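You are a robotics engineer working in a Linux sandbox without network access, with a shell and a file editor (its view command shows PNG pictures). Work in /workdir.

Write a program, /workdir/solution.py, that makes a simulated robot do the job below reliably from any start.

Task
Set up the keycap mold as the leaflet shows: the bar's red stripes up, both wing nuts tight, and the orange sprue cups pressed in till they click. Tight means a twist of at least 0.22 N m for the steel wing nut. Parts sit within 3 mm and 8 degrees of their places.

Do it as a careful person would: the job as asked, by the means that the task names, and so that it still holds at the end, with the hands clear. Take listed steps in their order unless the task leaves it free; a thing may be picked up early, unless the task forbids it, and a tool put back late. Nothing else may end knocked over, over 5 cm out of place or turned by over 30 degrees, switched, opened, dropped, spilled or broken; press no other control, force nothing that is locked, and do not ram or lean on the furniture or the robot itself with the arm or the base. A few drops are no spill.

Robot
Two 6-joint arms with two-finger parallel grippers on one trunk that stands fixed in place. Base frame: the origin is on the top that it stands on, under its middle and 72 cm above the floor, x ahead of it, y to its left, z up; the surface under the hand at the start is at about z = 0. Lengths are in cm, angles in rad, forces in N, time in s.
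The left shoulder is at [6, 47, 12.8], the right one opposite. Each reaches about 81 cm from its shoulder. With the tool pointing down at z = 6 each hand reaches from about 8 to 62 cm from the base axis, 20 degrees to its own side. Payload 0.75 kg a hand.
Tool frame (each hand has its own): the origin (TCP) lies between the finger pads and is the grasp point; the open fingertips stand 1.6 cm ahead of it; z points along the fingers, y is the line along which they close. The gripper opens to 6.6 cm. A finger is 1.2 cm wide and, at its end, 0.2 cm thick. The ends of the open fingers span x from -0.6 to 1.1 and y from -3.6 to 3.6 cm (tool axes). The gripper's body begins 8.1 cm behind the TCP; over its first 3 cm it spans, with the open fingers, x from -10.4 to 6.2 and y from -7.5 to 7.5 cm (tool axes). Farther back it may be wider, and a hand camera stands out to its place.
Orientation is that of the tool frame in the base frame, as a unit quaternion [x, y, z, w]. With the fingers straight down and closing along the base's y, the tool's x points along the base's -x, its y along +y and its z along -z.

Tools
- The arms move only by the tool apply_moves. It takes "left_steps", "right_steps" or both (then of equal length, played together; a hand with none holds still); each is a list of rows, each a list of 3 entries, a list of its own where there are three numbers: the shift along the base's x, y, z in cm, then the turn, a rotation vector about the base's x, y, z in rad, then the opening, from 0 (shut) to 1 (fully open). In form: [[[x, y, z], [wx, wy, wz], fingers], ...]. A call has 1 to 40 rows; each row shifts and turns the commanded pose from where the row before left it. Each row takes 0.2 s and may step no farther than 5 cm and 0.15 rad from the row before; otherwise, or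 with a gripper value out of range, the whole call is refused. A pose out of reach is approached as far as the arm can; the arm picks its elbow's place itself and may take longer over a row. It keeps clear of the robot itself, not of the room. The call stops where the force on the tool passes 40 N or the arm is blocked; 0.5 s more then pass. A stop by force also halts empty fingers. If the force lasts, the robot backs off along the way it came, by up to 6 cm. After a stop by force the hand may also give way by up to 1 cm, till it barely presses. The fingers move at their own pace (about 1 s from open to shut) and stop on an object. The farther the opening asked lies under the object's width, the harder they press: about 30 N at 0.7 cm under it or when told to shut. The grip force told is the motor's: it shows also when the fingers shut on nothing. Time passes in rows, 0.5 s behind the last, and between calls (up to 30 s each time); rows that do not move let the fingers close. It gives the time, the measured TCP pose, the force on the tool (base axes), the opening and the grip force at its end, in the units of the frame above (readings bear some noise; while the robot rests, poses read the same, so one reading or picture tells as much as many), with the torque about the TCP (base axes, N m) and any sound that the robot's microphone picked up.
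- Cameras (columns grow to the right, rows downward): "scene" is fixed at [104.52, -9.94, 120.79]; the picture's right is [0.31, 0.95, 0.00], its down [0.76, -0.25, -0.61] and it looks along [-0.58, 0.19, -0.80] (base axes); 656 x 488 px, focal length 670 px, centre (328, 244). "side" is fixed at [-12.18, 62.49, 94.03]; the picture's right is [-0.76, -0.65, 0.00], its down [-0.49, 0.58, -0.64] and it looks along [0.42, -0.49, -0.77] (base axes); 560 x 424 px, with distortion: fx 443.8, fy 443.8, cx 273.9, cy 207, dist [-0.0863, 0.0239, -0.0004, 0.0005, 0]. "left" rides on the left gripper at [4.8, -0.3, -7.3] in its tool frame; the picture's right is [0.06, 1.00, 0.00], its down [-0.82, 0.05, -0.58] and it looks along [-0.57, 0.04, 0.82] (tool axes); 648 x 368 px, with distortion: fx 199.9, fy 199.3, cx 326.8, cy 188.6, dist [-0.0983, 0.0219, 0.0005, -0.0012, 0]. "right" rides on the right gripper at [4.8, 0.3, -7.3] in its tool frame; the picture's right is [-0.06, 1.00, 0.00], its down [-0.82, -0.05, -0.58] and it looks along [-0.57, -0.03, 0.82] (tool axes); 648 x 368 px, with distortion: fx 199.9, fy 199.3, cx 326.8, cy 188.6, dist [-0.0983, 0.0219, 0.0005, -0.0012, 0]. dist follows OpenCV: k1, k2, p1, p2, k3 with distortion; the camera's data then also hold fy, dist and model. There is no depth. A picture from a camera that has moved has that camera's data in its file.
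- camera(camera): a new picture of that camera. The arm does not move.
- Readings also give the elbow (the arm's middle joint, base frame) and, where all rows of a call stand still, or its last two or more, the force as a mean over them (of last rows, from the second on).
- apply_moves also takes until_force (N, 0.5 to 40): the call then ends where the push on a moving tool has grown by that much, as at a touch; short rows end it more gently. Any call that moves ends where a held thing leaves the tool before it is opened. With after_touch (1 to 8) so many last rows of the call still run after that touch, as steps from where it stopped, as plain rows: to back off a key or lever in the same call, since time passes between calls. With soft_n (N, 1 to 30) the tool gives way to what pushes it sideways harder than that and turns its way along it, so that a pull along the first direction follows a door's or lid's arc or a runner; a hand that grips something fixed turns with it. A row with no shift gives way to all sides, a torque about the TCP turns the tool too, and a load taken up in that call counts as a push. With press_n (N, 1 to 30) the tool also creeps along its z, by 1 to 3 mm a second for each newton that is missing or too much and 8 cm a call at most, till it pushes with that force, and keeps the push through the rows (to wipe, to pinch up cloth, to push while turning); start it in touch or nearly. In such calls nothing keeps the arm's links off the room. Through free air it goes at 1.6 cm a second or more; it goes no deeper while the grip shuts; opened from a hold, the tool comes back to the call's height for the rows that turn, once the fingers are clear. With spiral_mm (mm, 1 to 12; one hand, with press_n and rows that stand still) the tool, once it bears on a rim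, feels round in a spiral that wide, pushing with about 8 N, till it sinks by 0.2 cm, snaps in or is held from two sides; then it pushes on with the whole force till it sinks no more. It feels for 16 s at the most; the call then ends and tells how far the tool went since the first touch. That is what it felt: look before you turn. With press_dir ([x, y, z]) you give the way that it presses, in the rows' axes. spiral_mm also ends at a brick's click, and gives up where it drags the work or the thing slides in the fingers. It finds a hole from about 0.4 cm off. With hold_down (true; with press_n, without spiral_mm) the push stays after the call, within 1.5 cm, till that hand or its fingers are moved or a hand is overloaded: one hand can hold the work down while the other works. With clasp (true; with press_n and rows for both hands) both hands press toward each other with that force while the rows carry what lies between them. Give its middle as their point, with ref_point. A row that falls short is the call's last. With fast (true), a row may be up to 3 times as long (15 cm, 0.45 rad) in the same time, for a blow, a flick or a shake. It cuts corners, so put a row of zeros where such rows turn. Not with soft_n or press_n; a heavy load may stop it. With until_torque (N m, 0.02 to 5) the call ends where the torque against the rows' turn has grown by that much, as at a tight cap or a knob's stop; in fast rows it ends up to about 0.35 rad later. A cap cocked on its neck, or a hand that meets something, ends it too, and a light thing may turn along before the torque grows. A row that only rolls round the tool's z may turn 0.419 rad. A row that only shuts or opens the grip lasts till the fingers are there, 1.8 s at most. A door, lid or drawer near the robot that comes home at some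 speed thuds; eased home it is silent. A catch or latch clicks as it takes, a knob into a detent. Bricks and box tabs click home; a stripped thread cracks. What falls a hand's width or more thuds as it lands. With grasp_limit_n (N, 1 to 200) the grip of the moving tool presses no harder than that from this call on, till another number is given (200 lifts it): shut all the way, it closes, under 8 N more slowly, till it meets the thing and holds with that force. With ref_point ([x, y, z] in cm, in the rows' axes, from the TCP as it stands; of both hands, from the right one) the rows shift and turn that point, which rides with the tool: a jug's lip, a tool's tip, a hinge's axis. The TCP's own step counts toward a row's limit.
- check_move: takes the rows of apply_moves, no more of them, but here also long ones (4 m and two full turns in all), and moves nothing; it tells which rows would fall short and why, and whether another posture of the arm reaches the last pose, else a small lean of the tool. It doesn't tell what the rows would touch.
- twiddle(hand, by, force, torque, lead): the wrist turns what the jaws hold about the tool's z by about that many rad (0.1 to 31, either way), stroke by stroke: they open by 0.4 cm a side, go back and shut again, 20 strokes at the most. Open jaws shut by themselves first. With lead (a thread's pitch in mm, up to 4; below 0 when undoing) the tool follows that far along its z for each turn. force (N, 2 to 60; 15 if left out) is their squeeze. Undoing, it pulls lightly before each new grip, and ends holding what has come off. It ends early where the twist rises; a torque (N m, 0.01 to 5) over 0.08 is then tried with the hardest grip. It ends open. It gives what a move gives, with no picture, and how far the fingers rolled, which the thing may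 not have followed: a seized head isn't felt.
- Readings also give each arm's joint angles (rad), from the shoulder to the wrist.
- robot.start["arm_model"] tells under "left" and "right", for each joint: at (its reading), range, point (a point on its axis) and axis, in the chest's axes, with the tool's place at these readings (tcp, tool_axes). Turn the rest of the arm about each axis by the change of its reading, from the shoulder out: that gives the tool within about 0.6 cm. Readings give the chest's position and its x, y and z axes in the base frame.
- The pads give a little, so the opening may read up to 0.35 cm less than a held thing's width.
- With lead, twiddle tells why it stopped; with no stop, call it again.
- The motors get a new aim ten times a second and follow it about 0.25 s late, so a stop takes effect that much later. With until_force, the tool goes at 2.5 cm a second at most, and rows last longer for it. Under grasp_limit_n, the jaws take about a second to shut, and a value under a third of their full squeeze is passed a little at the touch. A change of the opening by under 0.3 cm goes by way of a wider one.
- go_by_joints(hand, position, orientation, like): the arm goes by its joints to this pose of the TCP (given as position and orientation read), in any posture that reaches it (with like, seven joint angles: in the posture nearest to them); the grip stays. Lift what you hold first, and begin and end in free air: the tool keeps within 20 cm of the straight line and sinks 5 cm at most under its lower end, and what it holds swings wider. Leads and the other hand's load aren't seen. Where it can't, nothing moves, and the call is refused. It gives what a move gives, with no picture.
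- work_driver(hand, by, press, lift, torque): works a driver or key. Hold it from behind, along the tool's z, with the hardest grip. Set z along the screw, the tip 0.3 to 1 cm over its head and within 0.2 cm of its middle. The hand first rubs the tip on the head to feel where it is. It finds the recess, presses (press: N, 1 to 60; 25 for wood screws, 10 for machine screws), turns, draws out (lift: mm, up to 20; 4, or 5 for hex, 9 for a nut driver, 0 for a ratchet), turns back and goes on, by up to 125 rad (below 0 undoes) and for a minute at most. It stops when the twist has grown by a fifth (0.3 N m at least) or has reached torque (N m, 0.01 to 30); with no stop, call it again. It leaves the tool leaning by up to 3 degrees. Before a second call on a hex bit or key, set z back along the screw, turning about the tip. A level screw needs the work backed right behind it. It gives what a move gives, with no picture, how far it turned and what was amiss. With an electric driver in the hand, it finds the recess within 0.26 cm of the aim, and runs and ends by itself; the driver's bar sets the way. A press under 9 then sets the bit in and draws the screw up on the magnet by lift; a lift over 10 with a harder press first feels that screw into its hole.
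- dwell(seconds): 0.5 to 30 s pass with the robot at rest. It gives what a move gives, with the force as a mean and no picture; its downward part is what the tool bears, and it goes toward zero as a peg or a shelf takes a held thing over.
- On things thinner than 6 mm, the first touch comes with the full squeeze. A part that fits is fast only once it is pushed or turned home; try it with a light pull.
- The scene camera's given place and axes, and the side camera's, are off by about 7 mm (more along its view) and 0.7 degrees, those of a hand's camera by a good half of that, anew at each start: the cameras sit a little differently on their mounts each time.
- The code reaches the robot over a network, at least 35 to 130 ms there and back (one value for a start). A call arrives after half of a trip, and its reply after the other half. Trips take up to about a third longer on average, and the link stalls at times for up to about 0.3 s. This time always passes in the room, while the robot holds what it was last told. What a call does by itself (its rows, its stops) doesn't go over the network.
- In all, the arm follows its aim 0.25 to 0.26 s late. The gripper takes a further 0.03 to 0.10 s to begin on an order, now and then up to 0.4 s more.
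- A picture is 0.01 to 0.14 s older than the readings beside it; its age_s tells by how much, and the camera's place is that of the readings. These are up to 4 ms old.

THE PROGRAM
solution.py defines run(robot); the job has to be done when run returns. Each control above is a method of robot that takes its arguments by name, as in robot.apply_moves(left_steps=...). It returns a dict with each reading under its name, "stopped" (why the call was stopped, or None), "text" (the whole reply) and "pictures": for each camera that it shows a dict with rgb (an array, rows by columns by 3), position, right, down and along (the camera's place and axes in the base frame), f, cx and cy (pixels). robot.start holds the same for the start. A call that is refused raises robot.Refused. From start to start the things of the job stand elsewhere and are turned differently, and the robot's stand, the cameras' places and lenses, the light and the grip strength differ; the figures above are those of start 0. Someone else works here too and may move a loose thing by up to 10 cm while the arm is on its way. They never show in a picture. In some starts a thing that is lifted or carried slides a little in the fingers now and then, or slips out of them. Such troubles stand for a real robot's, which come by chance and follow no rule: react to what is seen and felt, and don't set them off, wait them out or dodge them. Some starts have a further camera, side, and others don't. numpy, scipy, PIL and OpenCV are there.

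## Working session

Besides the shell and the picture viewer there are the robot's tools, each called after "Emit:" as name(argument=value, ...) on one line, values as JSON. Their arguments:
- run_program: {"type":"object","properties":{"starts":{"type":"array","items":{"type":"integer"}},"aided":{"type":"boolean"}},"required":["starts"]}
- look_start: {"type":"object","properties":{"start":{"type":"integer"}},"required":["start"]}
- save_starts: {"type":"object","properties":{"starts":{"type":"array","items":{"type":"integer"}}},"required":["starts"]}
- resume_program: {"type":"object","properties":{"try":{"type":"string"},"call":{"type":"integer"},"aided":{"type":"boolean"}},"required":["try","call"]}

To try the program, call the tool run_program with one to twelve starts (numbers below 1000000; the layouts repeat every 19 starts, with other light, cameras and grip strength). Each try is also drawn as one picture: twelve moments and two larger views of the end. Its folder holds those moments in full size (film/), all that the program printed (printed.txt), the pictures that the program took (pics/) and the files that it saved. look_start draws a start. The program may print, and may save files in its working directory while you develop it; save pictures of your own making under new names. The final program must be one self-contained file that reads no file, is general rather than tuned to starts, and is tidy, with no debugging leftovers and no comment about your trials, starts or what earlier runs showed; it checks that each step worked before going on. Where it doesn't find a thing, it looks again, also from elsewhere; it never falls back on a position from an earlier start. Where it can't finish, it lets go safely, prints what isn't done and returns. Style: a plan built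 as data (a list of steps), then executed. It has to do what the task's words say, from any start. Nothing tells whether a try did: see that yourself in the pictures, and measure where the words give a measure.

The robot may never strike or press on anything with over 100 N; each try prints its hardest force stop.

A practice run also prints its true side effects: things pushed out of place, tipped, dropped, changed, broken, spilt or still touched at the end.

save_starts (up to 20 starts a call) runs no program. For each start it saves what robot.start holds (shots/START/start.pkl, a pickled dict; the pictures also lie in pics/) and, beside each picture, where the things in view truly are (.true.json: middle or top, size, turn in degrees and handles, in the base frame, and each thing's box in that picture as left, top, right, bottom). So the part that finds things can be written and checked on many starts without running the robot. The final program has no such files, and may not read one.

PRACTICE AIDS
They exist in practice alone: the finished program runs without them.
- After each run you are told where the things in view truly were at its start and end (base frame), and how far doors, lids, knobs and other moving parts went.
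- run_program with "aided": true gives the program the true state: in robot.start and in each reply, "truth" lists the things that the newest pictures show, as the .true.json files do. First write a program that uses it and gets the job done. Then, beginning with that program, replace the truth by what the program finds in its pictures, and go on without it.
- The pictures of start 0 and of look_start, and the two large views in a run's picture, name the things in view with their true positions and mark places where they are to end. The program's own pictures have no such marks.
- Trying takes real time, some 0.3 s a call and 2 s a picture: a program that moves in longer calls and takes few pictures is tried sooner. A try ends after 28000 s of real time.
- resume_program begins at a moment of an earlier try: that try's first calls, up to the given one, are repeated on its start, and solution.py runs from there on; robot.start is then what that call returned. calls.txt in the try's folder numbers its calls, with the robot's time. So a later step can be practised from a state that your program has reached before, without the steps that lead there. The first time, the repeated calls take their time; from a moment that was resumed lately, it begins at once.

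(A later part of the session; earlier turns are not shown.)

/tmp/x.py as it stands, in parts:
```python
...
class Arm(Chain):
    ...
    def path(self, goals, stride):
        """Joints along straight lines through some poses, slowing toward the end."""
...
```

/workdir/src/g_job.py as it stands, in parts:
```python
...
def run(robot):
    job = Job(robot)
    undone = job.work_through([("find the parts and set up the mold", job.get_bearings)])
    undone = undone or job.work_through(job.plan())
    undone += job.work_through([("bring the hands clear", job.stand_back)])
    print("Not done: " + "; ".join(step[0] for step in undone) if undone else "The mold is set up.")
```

Emit:
run_program(starts=[66,67,68,69,70,71,72,73,74,75,76,77])

```text
start 66: the program ran to its end; ended at 795 s after 659 calls; force stops 0; side effects: none; picture: runs/045_start66/film.png
truly, at the start (base frame, cm): pink mold block middle [22.2, 20.5, 2.0], turned -86.0 degrees; small mold core middle [29.7, -25.5, 1.7], turned -93.0 degrees; teal mold block middle [26.2, 29.0, 2.0], turned -89.0 degrees; large mold core middle [21.7, -18.5, 1.7], turned -89.0 degrees; yellow mold block middle [30.2, 22.5, 2.0], turned -87.0 degrees; medium mold core middle [29.2, -17.5, 1.7], turned -91.0 degrees; mold clamp bar middle [18.7, 1.5, 2.3], turned -90.0 degrees; steel wing nut middle [38.2, 24.5, 1.9], turned -90.0 degrees; steel wing nut middle [38.2, 31.5, 1.9], turned -90.0 degrees; sprue cup middle [38.2, -22.5, 2.0], turned -90.0 degrees; sprue cup middle [38.2, -27.8, 2.0], turned -90.0 degrees; sprue cup middle [38.2, -33.1, 2.0], turned -90.0 degrees; mold clamp base middle [27.2, 1.5, 4.3], turned -90.0 degrees; keycap mold board middle [30.7, 1.5, 1.0], turned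 -90.0 degrees; yellow tray middle [27.2, -50.5, 1.5], turned -90.0 degrees; keycap mold leaflet middle [58.2, 43.5, 13.3], turned -90.0 degrees
truly, at the end (base frame, cm): pink mold block middle [27.2, 7.5, 3.2], turned -90.0 degrees; small mold core middle [27.3, 7.6, 4.5], turned -90.0 degrees; teal mold block middle [27.2, 1.5, 3.2], turned -90.0 degrees; large mold core middle [27.3, 1.5, 4.5], turned -90.0 degrees; yellow mold block middle [27.3, -4.5, 3.2], turned -90.0 degrees; medium mold core middle [27.2, -4.5, 4.5], turned -90.0 degrees; mold clamp bar middle [27.1, 1.5, 5.7], turned -90.0 degrees; steel wing nut middle [27.2, -9.7, 7.0], turned -159.0 degrees; steel wing nut middle [27.3, 12.7, 7.0], turned 121.0 degrees; sprue cup middle [27.2, 7.5, 6.5], turned -62.0 degrees; sprue cup middle [27.1, 1.5, 6.5], turned -71.0 degrees; sprue cup middle [27.1, -4.5, 6.5], turned -89.0 degrees; yellow tray middle [27.2, -50.5, 1.5], turned -90.0 degrees; keycap mold leaflet middle [58.2, 43.5, 13.3], turned -90.0 degrees; mold clamp base middle [27.2, 1.5, 4.3], turned -90.0 degrees; keycap mold board middle [30.7, 1.5, 1.0], turned -90.0 degrees
The mold is set up.

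start 67: the program ran to its end; ended at 786 s after 684 calls; force stops 0; side effects: none; picture: runs/045_start67/film.png
truly, at the start (base frame, cm): pink mold block middle [22.2, 20.5, 2.0], turned -86.0 degrees; small mold core middle [29.7, -25.5, 1.7], turned -93.0 degrees; teal mold block middle [26.2, 29.0, 2.0], turned -89.0 degrees; large mold core middle [21.7, -18.5, 1.7], turned -89.0 degrees; yellow mold block middle [30.2, 22.5, 2.0], turned -87.0 degrees; medium mold core middle [29.2, -17.5, 1.7], turned -91.0 degrees; mold clamp bar middle [18.7, 1.5, 2.3], turned -90.0 degrees; steel wing nut middle [38.2, 24.5, 1.9], turned -90.0 degrees; steel wing nut middle [38.2, 31.5, 1.9], turned -90.0 degrees; sprue cup middle [38.2, -22.5, 2.0], turned -90.0 degrees; sprue cup middle [38.2, -27.8, 2.0], turned -90.0 degrees; sprue cup middle [38.2, -33.1, 2.0], turned -90.0 degrees; mold clamp base middle [27.2, 1.5, 4.3], turned -90.0 degrees; keycap mold board middle [30.7, 1.5, 1.0], turned -90.0 degrees; yellow tray middle [27.2, -50.5, 1.5], turned -90.0 degrees
truly, at the end (base frame, cm): pink mold block middle [27.2, 7.5, 3.2], turned -90.0 degrees; small mold core middle [27.1, 7.4, 4.5], turned -90.0 degrees; teal mold block middle [27.2, 1.6, 3.2], turned -90.0 degrees; large mold core middle [27.2, 1.6, 4.5], turned -90.0 degrees; yellow mold block middle [27.2, -4.5, 3.2], turned -89.0 degrees; medium mold core middle [27.2, -4.5, 4.5], turned -89.0 degrees; mold clamp bar middle [27.2, 1.5, 5.7], turned -90.0 degrees; steel wing nut middle [27.2, -9.7, 7.0], turned -172.0 degrees; steel wing nut middle [27.3, 12.7, 7.0], turned 120.0 degrees; sprue cup middle [27.2, -4.5, 6.5], turned -107.0 degrees; sprue cup middle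 [27.2, 7.5, 6.5], turned -31.0 degrees; sprue cup middle [27.2, 1.5, 6.5], turned -91.0 degrees; yellow tray middle [27.2, -50.5, 1.5], turned -90.0 degrees; keycap mold leaflet middle [58.2, 43.5, 13.3], turned -90.0 degrees; mold clamp base middle [27.2, 1.5, 4.3], turned -90.0 degrees; keycap mold board middle [30.7, 1.5, 1.0], turned -90.0 degrees
The mold is set up.

start 68: the program ran to its end; ended at 774 s after 667 calls; force stops 0; side effects: none; picture: runs/045_start68/film.png
truly, at the start (base frame, cm): pink mold block middle [22.2, 20.5, 2.0], turned -86.0 degrees; small mold core middle [29.7, -25.5, 1.7], turned -93.0 degrees; teal mold block middle [26.2, 29.0, 2.0], turned -89.0 degrees; large mold core middle [21.7, -18.5, 1.7], turned -89.0 degrees; yellow mold block middle [30.2, 22.5, 2.0], turned -87.0 degrees; medium mold core middle [29.2, -17.5, 1.7], turned -91.0 degrees; mold clamp bar middle [18.7, 1.5, 2.3], turned -90.0 degrees; steel wing nut middle [38.2, 24.5, 1.9], turned -90.0 degrees; steel wing nut middle [38.2, 31.5, 1.9], turned -90.0 degrees; sprue cup middle [38.2, -22.5, 2.0], turned -90.0 degrees; sprue cup middle [38.2, -27.8, 2.0], turned -90.0 degrees; sprue cup middle [38.2, -33.1, 2.0], turned -90.0 degrees; mold clamp base middle [27.2, 1.5, 4.3], turned -90.0 degrees; keycap mold board middle [30.7, 1.5, 1.0], turned -90.0 degrees; yellow tray middle [27.2, -50.5, 1.5], turned -90.0 degrees
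truly, at the end (base frame, cm): pink mold block middle [27.2, 7.6, 3.2], turned -91.0 degrees; small mold core middle [27.2, 7.5, 4.5], turned -90.0 degrees; teal mold block middle [27.2, 1.6, 3.2], turned -90.0 degrees; large mold core middle [27.2, 1.5, 4.5], turned -90.0 degrees; yellow mold block middle [27.2, -4.4, 3.2], turned -90.0 degrees; medium mold core middle [27.2, -4.4, 4.5], turned -90.0 degrees; mold clamp bar middle [27.2, 1.5, 5.7], turned -90.0 degrees; steel wing nut middle [27.1, -9.7, 7.0], turned -178.0 degrees; steel wing nut middle [27.3, 12.7, 7.0], turned 117.0 degrees; sprue cup middle [27.2, 7.5, 6.5], turned -23.0 degrees; sprue cup middle [27.2, 1.5, 6.5], turned -82.0 degrees; sprue cup middle [27.2, -4.5, 6.5], turned -87.0 degrees; yellow tray middle [27.2, -50.5, 1.5], turned -90.0 degrees; keycap mold leaflet middle [58.2, 43.5, 13.3], turned -90.0 degrees; mold clamp base middle [27.2, 1.5, 4.3], turned -90.0 degrees; keycap mold board middle [30.7, 1.5, 1.0], turned -90.0 degrees
Trying to put in the clamp bar: stopped in row 9 (left hand): the held thing left the tool; the commanded pose is now the measured one
The mold is set up.

start 69: the program ran to its end; ended at 809 s after 673 calls; force stops 0; side effects: none; picture: runs/045_start69/film.png
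truly, at the start (base frame, cm): pink mold block middle [22.2, 20.5, 2.0], turned -86.0 degrees; small mold core middle [29.7, -25.5, 1.7], turned -93.0 degrees; teal mold block middle [26.2, 29.0, 2.0], turned -89.0 degrees; large mold core middle [21.7, -18.5, 1.7], turned -89.0 degrees; yellow mold block middle [30.2, 22.5, 2.0], turned -87.0 degrees; medium mold core middle [29.2, -17.5, 1.7], turned -91.0 degrees; mold clamp bar middle [18.7, 1.5, 2.3], turned -90.0 degrees; steel wing nut middle [38.2, 24.5, 1.9], turned -90.0 degrees; steel wing nut middle [38.2, 31.5, 1.9], turned -90.0 degrees; sprue cup middle [38.2, -22.5, 2.0], turned -90.0 degrees; sprue cup middle [38.2, -27.8, 2.0], turned -90.0 degrees; sprue cup middle [38.2, -33.1, 2.0], turned -90.0 degrees; mold clamp base middle [27.2, 1.5, 4.3], turned -90.0 degrees; keycap mold board middle [30.7, 1.5, 1.0], turned -90.0 degrees; yellow tray middle [27.2, -50.5, 1.5], turned -90.0 degrees; keycap mold leaflet middle [58.2, 43.5, 13.3], turned -90.0 degrees
truly, at the end (base frame, cm): pink mold block middle [27.2, 7.5, 3.2], turned -90.0 degrees; small mold core middle [27.1, 7.4, 4.5], turned -90.0 degrees; teal mold block middle [27.2, 1.5, 3.2], turned -90.0 degrees; large mold core middle [27.1, 1.5, 4.5], turned -90.0 degrees; yellow mold block middle [27.1, -4.4, 3.2], turned -90.0 degrees; medium mold core middle [27.2, -4.4, 4.5], turned -90.0 degrees; mold clamp bar middle [27.2, 1.5, 5.7], turned -90.0 degrees; steel wing nut middle [27.1, -9.7, 7.0], turned -165.0 degrees; steel wing nut middle [27.3, 12.7, 7.0], turned 117.0 degrees; sprue cup middle [27.2, 7.5, 6.5], turned -19.0 degrees; sprue cup middle [27.2, 1.5, 6.5], turned -90.0 degrees; sprue cup middle [27.2, -4.5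, 6.5], turned -94.0 degrees; yellow tray middle [27.2, -50.5, 1.5], turned -90.0 degrees; keycap mold leaflet middle [58.2, 43.5, 13.3], turned -90.0 degrees; mold clamp base middle [27.2, 1.5, 4.3], turned -90.0 degrees; keycap mold board middle [30.7, 1.5, 1.0], turned -90.0 degrees
The mold is set up.

start 70: the program ran to its end; ended at 829 s after 702 calls; force stops 0; side effects: none; picture: runs/045_start70/film.png
truly, at the start (base frame, cm): pink mold block middle [22.2, 20.5, 2.0], turned -86.0 degrees; small mold core middle [29.7, -25.5, 1.7], turned -93.0 degrees; teal mold block middle [26.2, 29.0, 2.0], turned -89.0 degrees; large mold core middle [21.7, -18.5, 1.7], turned -89.0 degrees; yellow mold block middle [30.2, 22.5, 2.0], turned -87.0 degrees; medium mold core middle [29.2, -17.5, 1.7], turned -91.0 degrees; mold clamp bar middle [18.7, 1.5, 2.3], turned -90.0 degrees; steel wing nut middle [38.2, 24.5, 1.9], turned -90.0 degrees; steel wing nut middle [38.2, 31.5, 1.9], turned -90.0 degrees; sprue cup middle [38.2, -22.5, 2.0], turned -90.0 degrees; sprue cup middle [38.2, -27.8, 2.0], turned -90.0 degrees; sprue cup middle [38.2, -33.1, 2.0], turned -90.0 degrees; mold clamp base middle [27.2, 1.5, 4.3], turned -90.0 degrees; keycap mold board middle [30.7, 1.5, 1.0], turned -90.0 degrees; yellow tray middle [27.2, -50.5, 1.5], turned -90.0 degrees; keycap mold leaflet middle [58.2, 43.5, 13.3], turned -90.0 degrees
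truly, at the end (base frame, cm): pink mold block middle [27.3, 7.5, 3.2], turned -90.0 degrees; small mold core middle [27.3, 7.5, 4.5], turned -90.0 degrees; teal mold block middle [27.2, 1.6, 3.2], turned -90.0 degrees; large mold core middle [27.2, 1.6, 4.5], turned -90.0 degrees; yellow mold block middle [27.2, -4.5, 3.2], turned -90.0 degrees; medium mold core middle [27.2, -4.5, 4.5], turned -91.0 degrees; mold clamp bar middle [27.1, 1.5, 5.7], turned -90.0 degrees; steel wing nut middle [27.3, 12.7, 7.0], turned 119.0 degrees; steel wing nut middle [27.2, -9.7, 7.0], turned -166.0 degrees; sprue cup middle [27.2, 7.5, 6.5], turned -17.0 degrees; sprue cup middle [27.1, 1.5, 6.5], turned -80.0 degrees; sprue cup middle [27.1, -4.5, 6.5], turned -89.0 degrees; yellow tray middle [27.2, -50.5, 1.5], turned -90.0 degrees; keycap mold leaflet middle [58.2, 43.5, 13.3], turned -90.0 degrees; mold clamp base middle [27.2, 1.5, 4.3], turned -90.0 degrees; keycap mold board middle [30.7, 1.5, 1.0], turned -90.0 degrees
The mold is set up.

start 71: the program ran to its end; ended at 824 s after 670 calls; force stops 0; side effects: none; picture: runs/045_start71/film.png
truly, at the start (base frame, cm): pink mold block middle [22.2, 20.5, 2.0], turned -86.0 degrees; small mold core middle [29.7, -25.5, 1.7], turned -93.0 degrees; teal mold block middle [26.2, 29.0, 2.0], turned -89.0 degrees; large mold core middle [21.7, -18.5, 1.7], turned -89.0 degrees; yellow mold block middle [30.2, 22.5, 2.0], turned -87.0 degrees; medium mold core middle [29.2, -17.5, 1.7], turned -91.0 degrees; mold clamp bar middle [18.7, 1.5, 2.3], turned -90.0 degrees; steel wing nut middle [38.2, 24.5, 1.9], turned -90.0 degrees; steel wing nut middle [38.2, 31.5, 1.9], turned -90.0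 degrees; sprue cup middle [38.2, -22.5, 2.0], turned -90.0 degrees; sprue cup middle [38.2, -27.8, 2.0], turned -90.0 degrees; sprue cup middle [38.2, -33.1, 2.0], turned -90.0 degrees; mold clamp base middle [27.2, 1.5, 4.3], turned -90.0 degrees; keycap mold board middle [30.7, 1.5, 1.0], turned -90.0 degrees; yellow tray middle [27.2, -50.5, 1.5], turned -90.0 degrees
truly, at the end (base frame, cm): pink mold block middle [27.2, 7.5, 3.2], turned -90.0 degrees; small mold core middle [27.2, 7.5, 4.5], turned -90.0 degrees; teal mold block middle [27.3, 1.6, 3.2], turned -90.0 degrees; large mold core middle [27.3, 1.6, 4.5], turned -90.0 degrees; yellow mold block middle [27.2, -4.5, 3.2], turned -90.0 degrees; medium mold core middle [27.2, -4.5, 4.5], turned -90.0 degrees; mold clamp bar middle [27.2, 1.4, 5.7], turned -90.0 degrees; steel wing nut middle [27.3, 12.7, 7.0], turned 114.0 degrees; steel wing nut middle [27.2, -9.7, 7.0], turned -161.0 degrees; sprue cup middle [27.2, 7.4, 6.5], turned -11.0 degrees; sprue cup middle [27.2, 1.4, 6.5], turned -75.0 degrees; sprue cup middle [27.2, -4.6, 6.5], turned -86.0 degrees; yellow tray middle [27.2, -50.5, 1.5], turned -90.0 degrees; keycap mold leaflet middle [58.2, 43.5, 13.3], turned -90.0 degrees; mold clamp base middle [27.2, 1.5, 4.3], turned -90.0 degrees; keycap mold board middle [30.7, 1.5, 1.0], turned -90.0 degrees
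Trying to put in the teal block: the teal block is not where it was
The mold is set up.

start 72: the program ran to its end; ended at 757 s after 647 calls; force stops 0; side effects: none; picture: runs/045_start72/film.png
truly, at the start (base frame, cm): pink mold block middle [22.2, 20.5, 2.0], turned -86.0 degrees; small mold core middle [29.7, -25.5, 1.7], turned -93.0 degrees; teal mold block middle [26.2, 29.0, 2.0], turned -89.0 degrees; large mold core middle [21.7, -18.5, 1.7], turned -89.0 degrees; yellow mold block middle [30.2, 22.5, 2.0], turned -87.0 degrees; medium mold core middle [29.2, -17.5, 1.7], turned -91.0 degrees; mold clamp bar middle [18.7, 1.5, 2.3], turned -90.0 degrees; steel wing nut middle [38.2, 24.5, 1.9], turned -90.0 degrees; steel wing nut middle [38.2, 31.5, 1.9], turned -90.0 degrees; sprue cup middle [38.2, -22.5, 2.0], turned -90.0 degrees; sprue cup middle [38.2, -27.8, 2.0], turned -90.0 degrees; sprue cup middle [38.2, -33.1, 2.0], turned -90.0 degrees; mold clamp base middle [27.2, 1.5, 4.3], turned -90.0 degrees; keycap mold board middle [30.7, 1.5, 1.0], turned -90.0 degrees; yellow tray middle [27.2, -50.5, 1.5], turned -90.0 degrees
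truly, at the end (base frame, cm): pink mold block middle [27.2, 7.5, 3.2], turned -90.0 degrees; small mold core middle [27.2, 7.5, 4.5], turned -90.0 degrees; teal mold block middle [27.2, 1.5, 3.2], turned -90.0 degrees; large mold core middle [27.2, 1.6, 4.5], turned -90.0 degrees; yellow mold block middle [27.2, -4.5, 3.2], turned -90.0 degrees; medium mold core middle [27.2, -4.5, 4.5], turned -90.0 degrees; mold clamp bar middle [27.2, 1.5, 5.7], turned -90.0 degrees; steel wing nut middle [27.1, -9.7, 7.0], turned 174.0 degrees; steel wing nut middle [27.3, 12.7, 7.0], turned 120.0 degrees; sprue cup middle [27.2, 7.5, 6.5], turned -1.0 degrees; sprue cup middle [27.2, 1.5, 6.5], turned -91.0 degrees; sprue cup middle [27.2, -4.5, 6.5], turned -98.0 degrees; yellow tray middle [27.2, -50.5, 1.5], turned -90.0 degrees; keycap mold leaflet middle [58.2, 43.5, 13.3], turned -90.0 degrees; mold clamp base middle [27.2, 1.5, 4.3], turned -90.0 degrees; keycap mold board middle [30.7, 1.5, 1.0], turned -90.0 degrees
The mold is set up.

start 73: the program ran to its end; ended at 758 s after 652 calls; force stops 0; side effects: none; picture: runs/045_start73/film.png
truly, at the start (base frame, cm): pink mold block middle [22.2, 20.5, 2.0], turned -86.0 degrees; small mold core middle [29.7, -25.5, 1.7], turned -93.0 degrees; teal mold block middle [26.2, 29.0, 2.0], turned -89.0 degrees; large mold core middle [21.7, -18.5, 1.7], turned -89.0 degrees; yellow mold block middle [30.2, 22.5, 2.0], turned -87.0 degrees; medium mold core middle [29.2, -17.5, 1.7], turned -91.0 degrees; mold clamp bar middle [18.7, 1.5, 2.3], turned -90.0 degrees; steel wing nut middle [38.2, 24.5, 1.9], turned -90.0 degrees; steel wing nut middle [38.2, 31.5, 1.9], turned -90.0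 degrees; sprue cup middle [38.2, -22.5, 2.0], turned -90.0 degrees; sprue cup middle [38.2, -27.8, 2.0], turned -90.0 degrees; sprue cup middle [38.2, -33.1, 2.0], turned -90.0 degrees; mold clamp base middle [27.2, 1.5, 4.3], turned -90.0 degrees; keycap mold board middle [30.7, 1.5, 1.0], turned -90.0 degrees; keycap mold leaflet middle [58.2, 43.5, 13.3], turned -90.0 degrees; yellow tray middle [27.2, -50.5, 1.5], turned -90.0 degrees
truly, at the end (base frame, cm): pink mold block middle [27.3, 7.5, 3.2], turned -90.0 degrees; small mold core middle [27.2, 7.5, 4.5], turned -90.0 degrees; teal mold block middle [27.2, 1.5, 3.2], turned -90.0 degrees; large mold core middle [27.1, 1.5, 4.5], turned -90.0 degrees; yellow mold block middle [27.1, -4.5, 3.2], turned -90.0 degrees; medium mold core middle [27.1, -4.6, 4.5], turned -90.0 degrees; mold clamp bar middle [27.1, 1.5, 5.7], turned -90.0 degrees; steel wing nut middle [27.2, 12.7, 7.0], turned 118.0 degrees; steel wing nut middle [27.2, -9.7, 7.0], turned -165.0 degrees; sprue cup middle [27.2, 7.5, 6.5], turned -18.0 degrees; sprue cup middle [27.1, 1.5, 6.5], turned -83.0 degrees; sprue cup middle [27.1, -4.5, 6.5], turned -121.0 degrees; yellow tray middle [27.2, -50.5, 1.5], turned -90.0 degrees; keycap mold leaflet middle [58.2, 43.5, 13.3], turned -90.0 degrees; mold clamp base middle [27.2, 1.5, 4.3], turned -90.0 degrees; keycap mold board middle [30.7, 1.5, 1.0], turned -90.0 degrees
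The mold is set up.

start 74: the program ran to its end; ended at 761 s after 665 calls; force stops 0; side effects: none; picture: runs/045_start74/film.png
truly, at the start (base frame, cm): pink mold block middle [22.2, 20.5, 2.0], turned -86.0 degrees; small mold core middle [29.7, -25.5, 1.7], turned -93.0 degrees; teal mold block middle [26.2, 29.0, 2.0], turned -89.0 degrees; large mold core middle [21.7, -18.5, 1.7], turned -89.0 degrees; yellow mold block middle [30.2, 22.5, 2.0], turned -87.0 degrees; medium mold core middle [29.2, -17.5, 1.7], turned -91.0 degrees; mold clamp bar middle [18.7, 1.5, 2.3], turned -90.0 degrees; steel wing nut middle [38.2, 24.5, 1.9], turned -90.0 degrees; steel wing nut middle [38.2, 31.5, 1.9], turned -90.0 degrees; sprue cup middle [38.2, -22.5, 2.0], turned -90.0 degrees; sprue cup middle [38.2, -27.8, 2.0], turned -90.0 degrees; sprue cup middle [38.2, -33.1, 2.0], turned -90.0 degrees; mold clamp base middle [27.2, 1.5, 4.3], turned -90.0 degrees; keycap mold board middle [30.7, 1.5, 1.0], turned -90.0 degrees; yellow tray middle [27.2, -50.5, 1.5], turned -90.0 degrees
truly, at the end (base frame, cm): pink mold block middle [27.2, 7.4, 3.2], turned -90.0 degrees; small mold core middle [27.2, 7.4, 4.5], turned -90.0 degrees; teal mold block middle [27.2, 1.5, 3.2], turned -90.0 degrees; large mold core middle [27.2, 1.6, 4.5], turned -90.0 degrees; yellow mold block middle [27.2, -4.5, 3.2], turned -90.0 degrees; medium mold core middle [27.1, -4.5, 4.5], turned -90.0 degrees; mold clamp bar middle [27.1, 1.5, 5.7], turned -90.0 degrees; steel wing nut middle [27.1, -9.7, 7.0], turned -174.0 degrees; steel wing nut middle [27.3, 12.7, 7.0], turned 119.0 degrees; sprue cup middle [27.1, -4.5, 6.5], turned -106.0 degrees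; sprue cup middle [27.2, 7.5, 6.5], turned -77.0 degrees; sprue cup middle [27.1, 1.5, 6.5], turned -105.0 degrees; yellow tray middle [27.2, -50.5, 1.5], turned -90.0 degrees; keycap mold leaflet middle [58.2, 43.5, 13.3], turned -90.0 degrees; mold clamp base middle [27.2, 1.5, 4.3], turned -90.0 degrees; keycap mold board middle [30.7, 1.5, 1.0], turned -90.0 degrees
The mold is set up.

start 75: the program ran to its end; ended at 793 s after 715 calls; force stops 0; side effects: none; picture: runs/045_start75/film.png
truly, at the start (base frame, cm): pink mold block middle [22.2, 20.5, 2.0], turned -86.0 degrees; small mold core middle [29.7, -25.5, 1.7], turned -93.0 degrees; teal mold block middle [26.2, 29.0, 2.0], turned -89.0 degrees; large mold core middle [21.7, -18.5, 1.7], turned -89.0 degrees; yellow mold block middle [30.2, 22.5, 2.0], turned -87.0 degrees; medium mold core middle [29.2, -17.5, 1.7], turned -91.0 degrees; mold clamp bar middle [18.7, 1.5, 2.3], turned -90.0 degrees; steel wing nut middle [38.2, 24.5, 1.9], turned -90.0 degrees; steel wing nut middle [38.2, 31.5, 1.9], turned -90.0 degrees; sprue cup middle [38.2, -22.5, 2.0], turned -90.0 degrees; sprue cup middle [38.2, -27.8, 2.0], turned -90.0 degrees; sprue cup middle [38.2, -33.1, 2.0], turned -90.0 degrees; mold clamp base middle [27.2, 1.5, 4.3], turned -90.0 degrees; keycap mold board middle [30.7, 1.5, 1.0], turned -90.0 degrees; yellow tray middle [27.2, -50.5, 1.5], turned -90.0 degrees; keycap mold leaflet middle [58.2, 43.5, 13.3], turned -90.0 degrees
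truly, at the end (base frame, cm): pink mold block middle [27.2, 7.5, 3.2], turned -90.0 degrees; small mold core middle [27.2, 7.4, 4.5], turned -90.0 degrees; teal mold block middle [27.2, 1.6, 3.2], turned -91.0 degrees; large mold core middle [27.2, 1.5, 4.5], turned -91.0 degrees; yellow mold block middle [27.1, -4.4, 3.2], turned -90.0 degrees; medium mold core middle [27.1, -4.4, 4.5], turned -90.0 degrees; mold clamp bar middle [27.1, 1.5, 5.7], turned -90.0 degrees; steel wing nut middle [27.2, 12.7, 7.0], turned 117.0 degrees; steel wing nut middle [27.1, -9.7, 7.0], turned -161.0 degrees; sprue cup middle [27.1, -4.5, 6.5], turned -87.0 degrees; sprue cup middle [27.2, 7.5, 6.5], turned -42.0 degrees; sprue cup middle [27.1, 1.5, 6.5], turned -93.0 degrees; yellow tray middle [27.2, -50.5, 1.5], turned -90.0 degrees; keycap mold leaflet middle [58.2, 43.5, 13.3], turned -90.0 degrees; mold clamp base middle [27.2, 1.5, 4.3], turned -90.0 degrees; keycap mold board middle [30.7, 1.5, 1.0], turned -90.0 degrees
The mold is set up.

start 76: the program ran to its end; ended at 767 s after 644 calls; force stops 0; side effects: none; picture: runs/045_start76/film.png
truly, at the start (base frame, cm): pink mold block middle [22.2, 20.5, 2.0], turned -86.0 degrees; small mold core middle [29.7, -25.5, 1.7], turned -93.0 degrees; teal mold block middle [26.2, 29.0, 2.0], turned -89.0 degrees; large mold core middle [21.7, -18.5, 1.7], turned -89.0 degrees; yellow mold block middle [30.2, 22.5, 2.0], turned -87.0 degrees; medium mold core middle [29.2, -17.5, 1.7], turned -91.0 degrees; mold clamp bar middle [18.7, 1.5, 2.3], turned -90.0 degrees; steel wing nut middle [38.2, 24.5, 1.9], turned -90.0 degrees; steel wing nut middle [38.2, 31.5, 1.9], turned -90.0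 degrees; sprue cup middle [38.2, -22.5, 2.0], turned -90.0 degrees; sprue cup middle [38.2, -27.8, 2.0], turned -90.0 degrees; sprue cup middle [38.2, -33.1, 2.0], turned -90.0 degrees; mold clamp base middle [27.2, 1.5, 4.3], turned -90.0 degrees; keycap mold board middle [30.7, 1.5, 1.0], turned -90.0 degrees; keycap mold leaflet middle [58.6, 37.7, 13.3], turned -91.0 degrees; yellow tray middle [27.2, -50.5, 1.5], turned -90.0 degrees
truly, at the end (base frame, cm): pink mold block middle [27.3, 7.5, 3.2], turned -90.0 degrees; small mold core middle [27.3, 7.4, 4.5], turned -90.0 degrees; teal mold block middle [27.2, 1.5, 3.2], turned -90.0 degrees; large mold core middle [27.2, 1.5, 4.5], turned -90.0 degrees; yellow mold block middle [27.2, -4.5, 3.2], turned -90.0 degrees; medium mold core middle [27.2, -4.5, 4.5], turned -90.0 degrees; mold clamp bar middle [27.1, 1.4, 5.7], turned -90.0 degrees; steel wing nut middle [27.2, 12.7, 7.0], turned 121.0 degrees; steel wing nut middle [27.2, -9.7, 7.0], turned -155.0 degrees; sprue cup middle [27.1, -4.6, 6.5], turned -105.0 degrees; sprue cup middle [27.1, 1.4, 6.5], turned -111.0 degrees; sprue cup middle [27.1, 7.4, 6.5], turned 0.0 degrees; yellow tray middle [27.2, -50.5, 1.5], turned -90.0 degrees; keycap mold leaflet middle [58.6, 37.7, 13.3], turned -91.0 degrees; mold clamp base middle [27.2, 1.5, 4.3], turned -90.0 degrees; keycap mold board middle [30.7, 1.5, 1.0], turned -90.0 degrees
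The mold is set up.

start 77: the program ran to its end; ended at 763 s after 678 calls; force stops 0; side effects: none; picture: runs/045_start77/film.png
truly, at the start (base frame, cm): pink mold block middle [22.2, 20.5, 2.0], turned -86.0 degrees; small mold core middle [29.7, -25.5, 1.7], turned -93.0 degrees; teal mold block middle [26.2, 29.0, 2.0], turned -89.0 degrees; large mold core middle [21.7, -18.5, 1.7], turned -89.0 degrees; yellow mold block middle [30.2, 22.5, 2.0], turned -87.0 degrees; medium mold core middle [29.2, -17.5, 1.7], turned -91.0 degrees; mold clamp bar middle [18.7, 1.5, 2.3], turned -90.0 degrees; steel wing nut middle [38.2, 24.5, 1.9], turned -90.0 degrees; steel wing nut middle [38.2, 31.5, 1.9], turned -90.0 degrees; sprue cup middle [38.2, -22.5, 2.0], turned -90.0 degrees; sprue cup middle [38.2, -27.8, 2.0], turned -90.0 degrees; sprue cup middle [38.2, -33.1, 2.0], turned -90.0 degrees; mold clamp base middle [27.2, 1.5, 4.3], turned -90.0 degrees; keycap mold board middle [30.7, 1.5, 1.0], turned -90.0 degrees; yellow tray middle [27.2, -50.5, 1.5], turned -90.0 degrees
truly, at the end (base frame, cm): pink mold block middle [27.2, 7.5, 3.2], turned -90.0 degrees; small mold core middle [27.2, 7.6, 4.5], turned -90.0 degrees; teal mold block middle [27.2, 1.5, 3.2], turned -90.0 degrees; large mold core middle [27.2, 1.6, 4.5], turned -90.0 degrees; yellow mold block middle [27.1, -4.5, 3.2], turned -90.0 degrees; medium mold core middle [27.1, -4.5, 4.5], turned -90.0 degrees; mold clamp bar middle [27.2, 1.4, 5.7], turned -90.0 degrees; steel wing nut middle [27.2, -9.7, 7.0], turned -164.0 degrees; steel wing nut middle [27.2, 12.7, 7.0], turned 116.0 degrees; sprue cup middle [27.2, 7.4, 6.5], turned -58.0 degrees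; sprue cup middle [27.2, 1.4, 6.5], turned -74.0 degrees; sprue cup middle [27.2, -4.6, 6.5], turned -85.0 degrees; yellow tray middle [27.2, -50.5, 1.5], turned -90.0 degrees; keycap mold leaflet middle [58.3, 49.4, 13.3], turned -91.0 degrees; mold clamp base middle [27.2, 1.5, 4.3], turned -90.0 degrees; keycap mold board middle [30.7, 1.5, 1.0], turned -90.0 degrees
The mold is set up.
```

```bash
cd /workdir && ls runs/045_start68 && head -c 1500 runs/045_start68/calls.txt; echo; grep -n "left the tool" runs/045_start68/calls.txt | cut -c1-400; grep -c -i "snap" runs/045_start*/calls.txt; cat tw.py
```

```text
calls.txt
film
film.png
pics
printed.txt
solution.py
1 2.2 s apply_moves
2 2.3 s camera
3 5.5 s apply_moves
4 5.5 s camera
5 6.9 s apply_moves
6 7.0 s camera
7 11.6 s apply_moves
8 11.7 s camera
9 16.1 s apply_moves
10 16.1 s camera
11 20.2 s apply_moves
12 20.3 s camera
13 24.9 s apply_moves
14 24.9 s camera
15 26.9 s apply_moves
16 26.9 s camera
17 28.6 s apply_moves
18 32.5 s apply_moves
19 32.5 s camera
20 33.9 s apply_moves
21 34.0 s camera
22 35.2 s apply_moves
23 35.3 s camera
24 36.7 s apply_moves
25 36.8 s camera
26 38.2 s apply_moves
27 39.8 s apply_moves
28 40.0 s camera
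29 43.7 s apply_moves
30 43.8 s camera
31 45.7 s apply_moves
32 45.7 s camera
33 47.0 s apply_moves
34 49.0 s apply_moves
35 52.8 s apply_moves
36 52.9 s camera
37 54.3 s apply_moves
38 54.4 s camera
39 55.7 s apply_moves
40 55.8 s camera
41 57.2 s apply_moves
42 58.8 s apply_moves
43 58.9 s camera
44 62.8 s apply_moves
45 62.9 s camera
46 64.7 s apply_moves
47 64.8 s camera
48 66.1 s apply_moves
49 66.2 s camera
50 67.7 s apply_moves
51 70.7 s apply_moves
52 70.7 s camera
53 72.2 s apply_moves
54 72.2 s camera
55 73.8 s apply_moves
56 73.9 s camera
57 75.3 s apply_moves
58 76.9 s apply_moves
59 77.0 s camera
60 81.6 s apply_moves
61 85.4 s apply_moves
62 85.5 s camera
63 87.2 s apply_moves
64 87.3 s camera
65 88.6 s apply_moves
66 88.7 s camera
67 90.0 s apply_moves
68 94.0 s apply_moves
69 94.1 s camera
70 95.5 s apply_moves
71 95.6 s camera
72 96.9 s apply_moves
73 97.0 s camera
74 98.4 s apply_moves
75 98.5 s camera
76 99.9 s apply_moves
77 101.5
runs/045_start66/calls.txt:0
runs/045_start67/calls.txt:0
runs/045_start68/calls.txt:0
runs/045_start69/calls.txt:0
runs/045_start70/calls.txt:0
runs/045_start71/calls.txt:0
runs/045_start72/calls.txt:0
runs/045_start73/calls.txt:0
runs/045_start74/calls.txt:0
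runs/045_start75/calls.txt:0
runs/045_start76/calls.txt:0
runs/045_start77/calls.txt:0
import pickle,glob,sys,re,numpy as np
for run in sorted(sum([glob.glob('runs/%s_start*'%a) if '_' not in a else ['runs/'+a] for a in sys.argv[1:]],[])):
    out=[];seq=[]
    def flush():
        global seq
        if seq:
            marks=[];
            for th in (.15,.25,.35,.45):
                k=[s for i,s in enumerate(seq) if s[1]>th and all(q[1]>th-.03 for q in seq[i:i+3])]
                marks.append('%.2f'%k[0][0] if k else '-')
            out.append('n%d %.2f> %s >%.2f T%s F%.0f off%.2f z%.2f g%.2f'%(len(seq),seq[0][0],' '.join(marks),seq[-1][0],','.join('%d'%(100*s[1]) for s in seq[-3:]),max(s[2] for s in seq),max(s[3] for s in seq),min(s[4] for s in seq),min(s[5] for s in seq)))
        seq=[]
    for l in open(run+'/printed.txt'):
        if 'STEP tighten' in l or 'STEP run' in l: flush(); out.append('\n  '+l.split()[2][0]+l.split('nut ')[1][0])
        if l.startswith('   stroke'): w=l.split(); out.append(w[1] if float(w[1])>5.2 else 'S' if 'True' in l else '.')
        if l.startswith('   fine'):
            v=[float(x) for x in re.findall(r'-?\d+\.?\d*',l)]
            seq.append((v[0],v[1],np.hypot(v[2],v[3]),np.hypot(v[5],v[6]),v[7],v[8]))
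        if l.startswith('   height'): flush(); out.append('h'+l.split()[1])
    flush(); print('##',run,' '.join(out).replace('. ','.').replace('\n  r',' r'))
```

View /workdir/runs/045_start68/film.png

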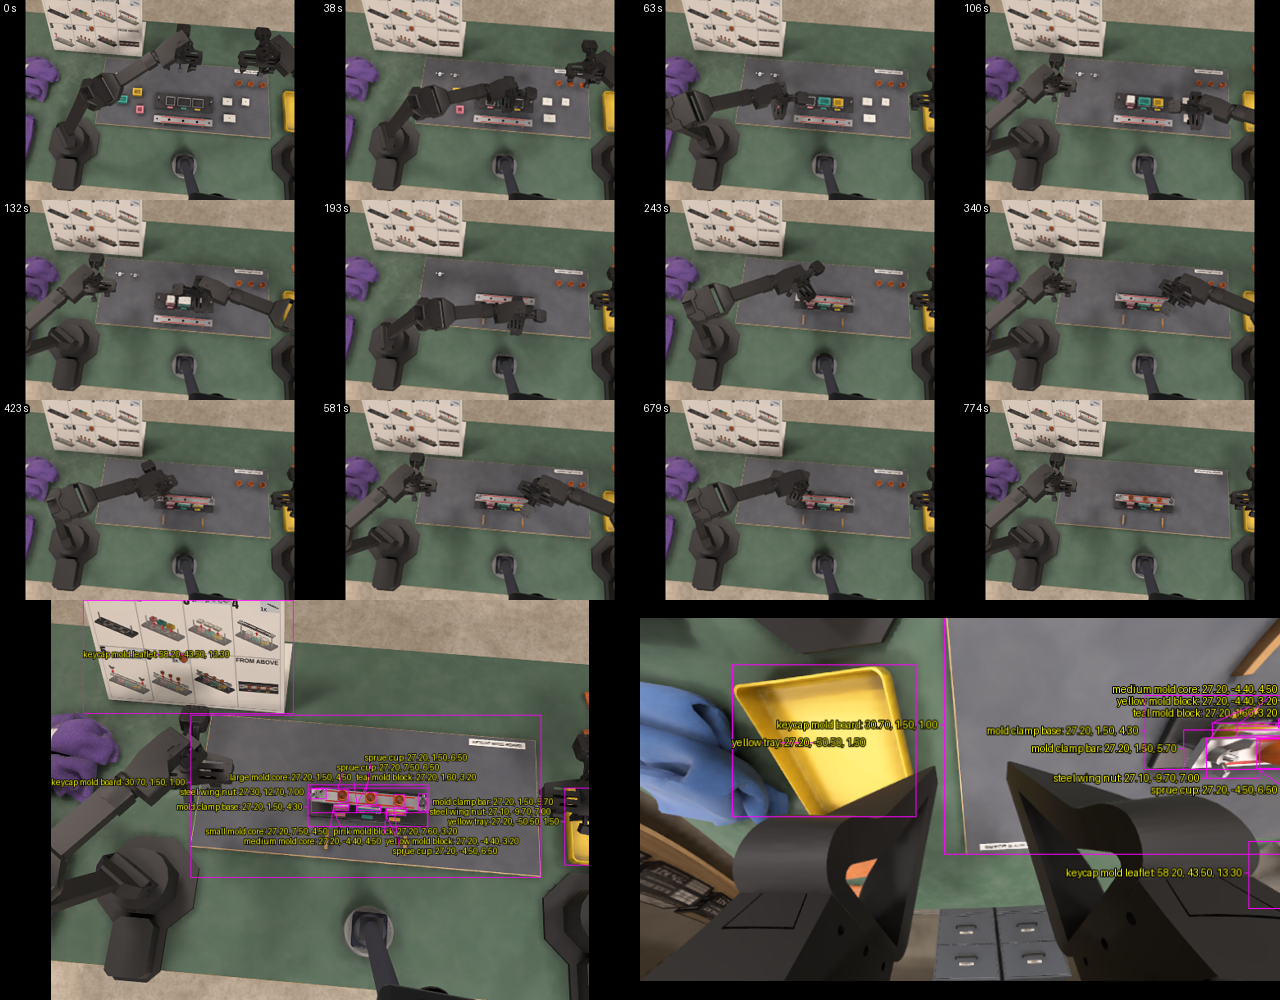

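```bash
cd /workdir && ls runs/045_start71/pics | head -30 | tr '\n' ' '; echo; cat runs/045_start68/printed.txt | cut -c1-300 | head; sed -n 112,150p runs/045_start68/calls.txt | tr '\n' ';'; echo; ls runs/045_start68/pics | grep -v json | sed -n 50,75p | tr '\n' ' '
```

```text
000_left.json 000_left.png 000_right.json 000_right.png 000_scene.json 000_scene.png 000_side.json 000_side.png 002_left.json 002_left.png 005_right.json 005_right.png 007_left.json 007_left.png 010_right.json 010_right.png 012_left.json 012_left.png 015_right.json 015_right.png 017_left.json 017_left.png 020_right.json 020_right.png 022_left.json 022_left.png 025_right.json 025_right.png 027_left.json 027_left.png 
Trying to put in the clamp bar: stopped in row 9 (left hand): the held thing left the tool; the commanded pose is now the measured one
The mold is set up.
112 145.6 s apply_moves;113 147.8 s apply_moves;114 149.4 s apply_moves;115 151.0 s apply_moves;116 154.8 s apply_moves;117 154.9 s camera;118 156.1 s apply_moves;119 156.2 s camera;120 161.2 s apply_moves;121 161.3 s camera;122 163.0 s apply_moves;123 163.1 s camera;124 164.7 s apply_moves;125 167.1 s apply_moves;126 167.1 s camera;127 168.3 s apply_moves;128 168.4 s camera;129 169.6 s apply_moves;130 169.6 s camera;131 170.9 s apply_moves;132 170.9 s camera;133 173.2 s apply_moves;134 173.4 s camera;135 174.8 s apply_moves;136 176.4 s apply_moves;137 176.5 s camera;138 180.7 s apply_moves;139 180.8 s camera;140 185.2 s apply_moves;141 185.3 s camera;142 187.0 s apply_moves;143 187.1 s camera;144 188.7 s apply_moves;145 193.5 s apply_moves;146 193.5 s camera;147 195.2 s apply_moves;148 196.4 s apply_moves;149 198.0 s apply_moves;150 198.0 s camera;
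126_right.png 130_left.png 132_left.png 139_left.png 141_left.png 144_left.png 146_left.png 149_left.png 151_left.png 153_left.png 156_left.png 158_left.png 161_left.png 164_left.png 166_left.png 168_left.png 172_left.png 176_left.png 180_right.png 182_right.png 184_right.png 187_right.png 189_right.png 191_right.png 194_right.png 197_right.png 
```

```bash
cd /workdir && python3 - <<'E'
import cv2,glob,numpy as np,os
def row(run,names):
    out=[]
    for n in names:
        im=cv2.imread(f'runs/{run}/pics/{n}.png'); im=cv2.resize(im,(540,307))
        cv2.putText(im,run[-7:]+' '+n,(5,18),0,0.6,(0,255,255),2); out.append(im)
    return np.hstack(out)
fs=sorted(os.path.basename(f)[:-4] for f in glob.glob('runs/045_start71/pics/*_left.png'))
print(fs[:14])
cv2.imwrite('chk045.png',np.vstack([row('045_start68',['130_left','132_left','139_left']),row('045_start68',['141_left','144_left','146_left']),row('045_start71',fs[1:4]),row('045_start71',fs[7:10])]))
E
```

```text
['000_left', '002_left', '007_left', '012_left', '017_left', '022_left', '027_left', '030_left', '032_left', '037_left', '040_left', '042_left', '045_left', '048_left']
```

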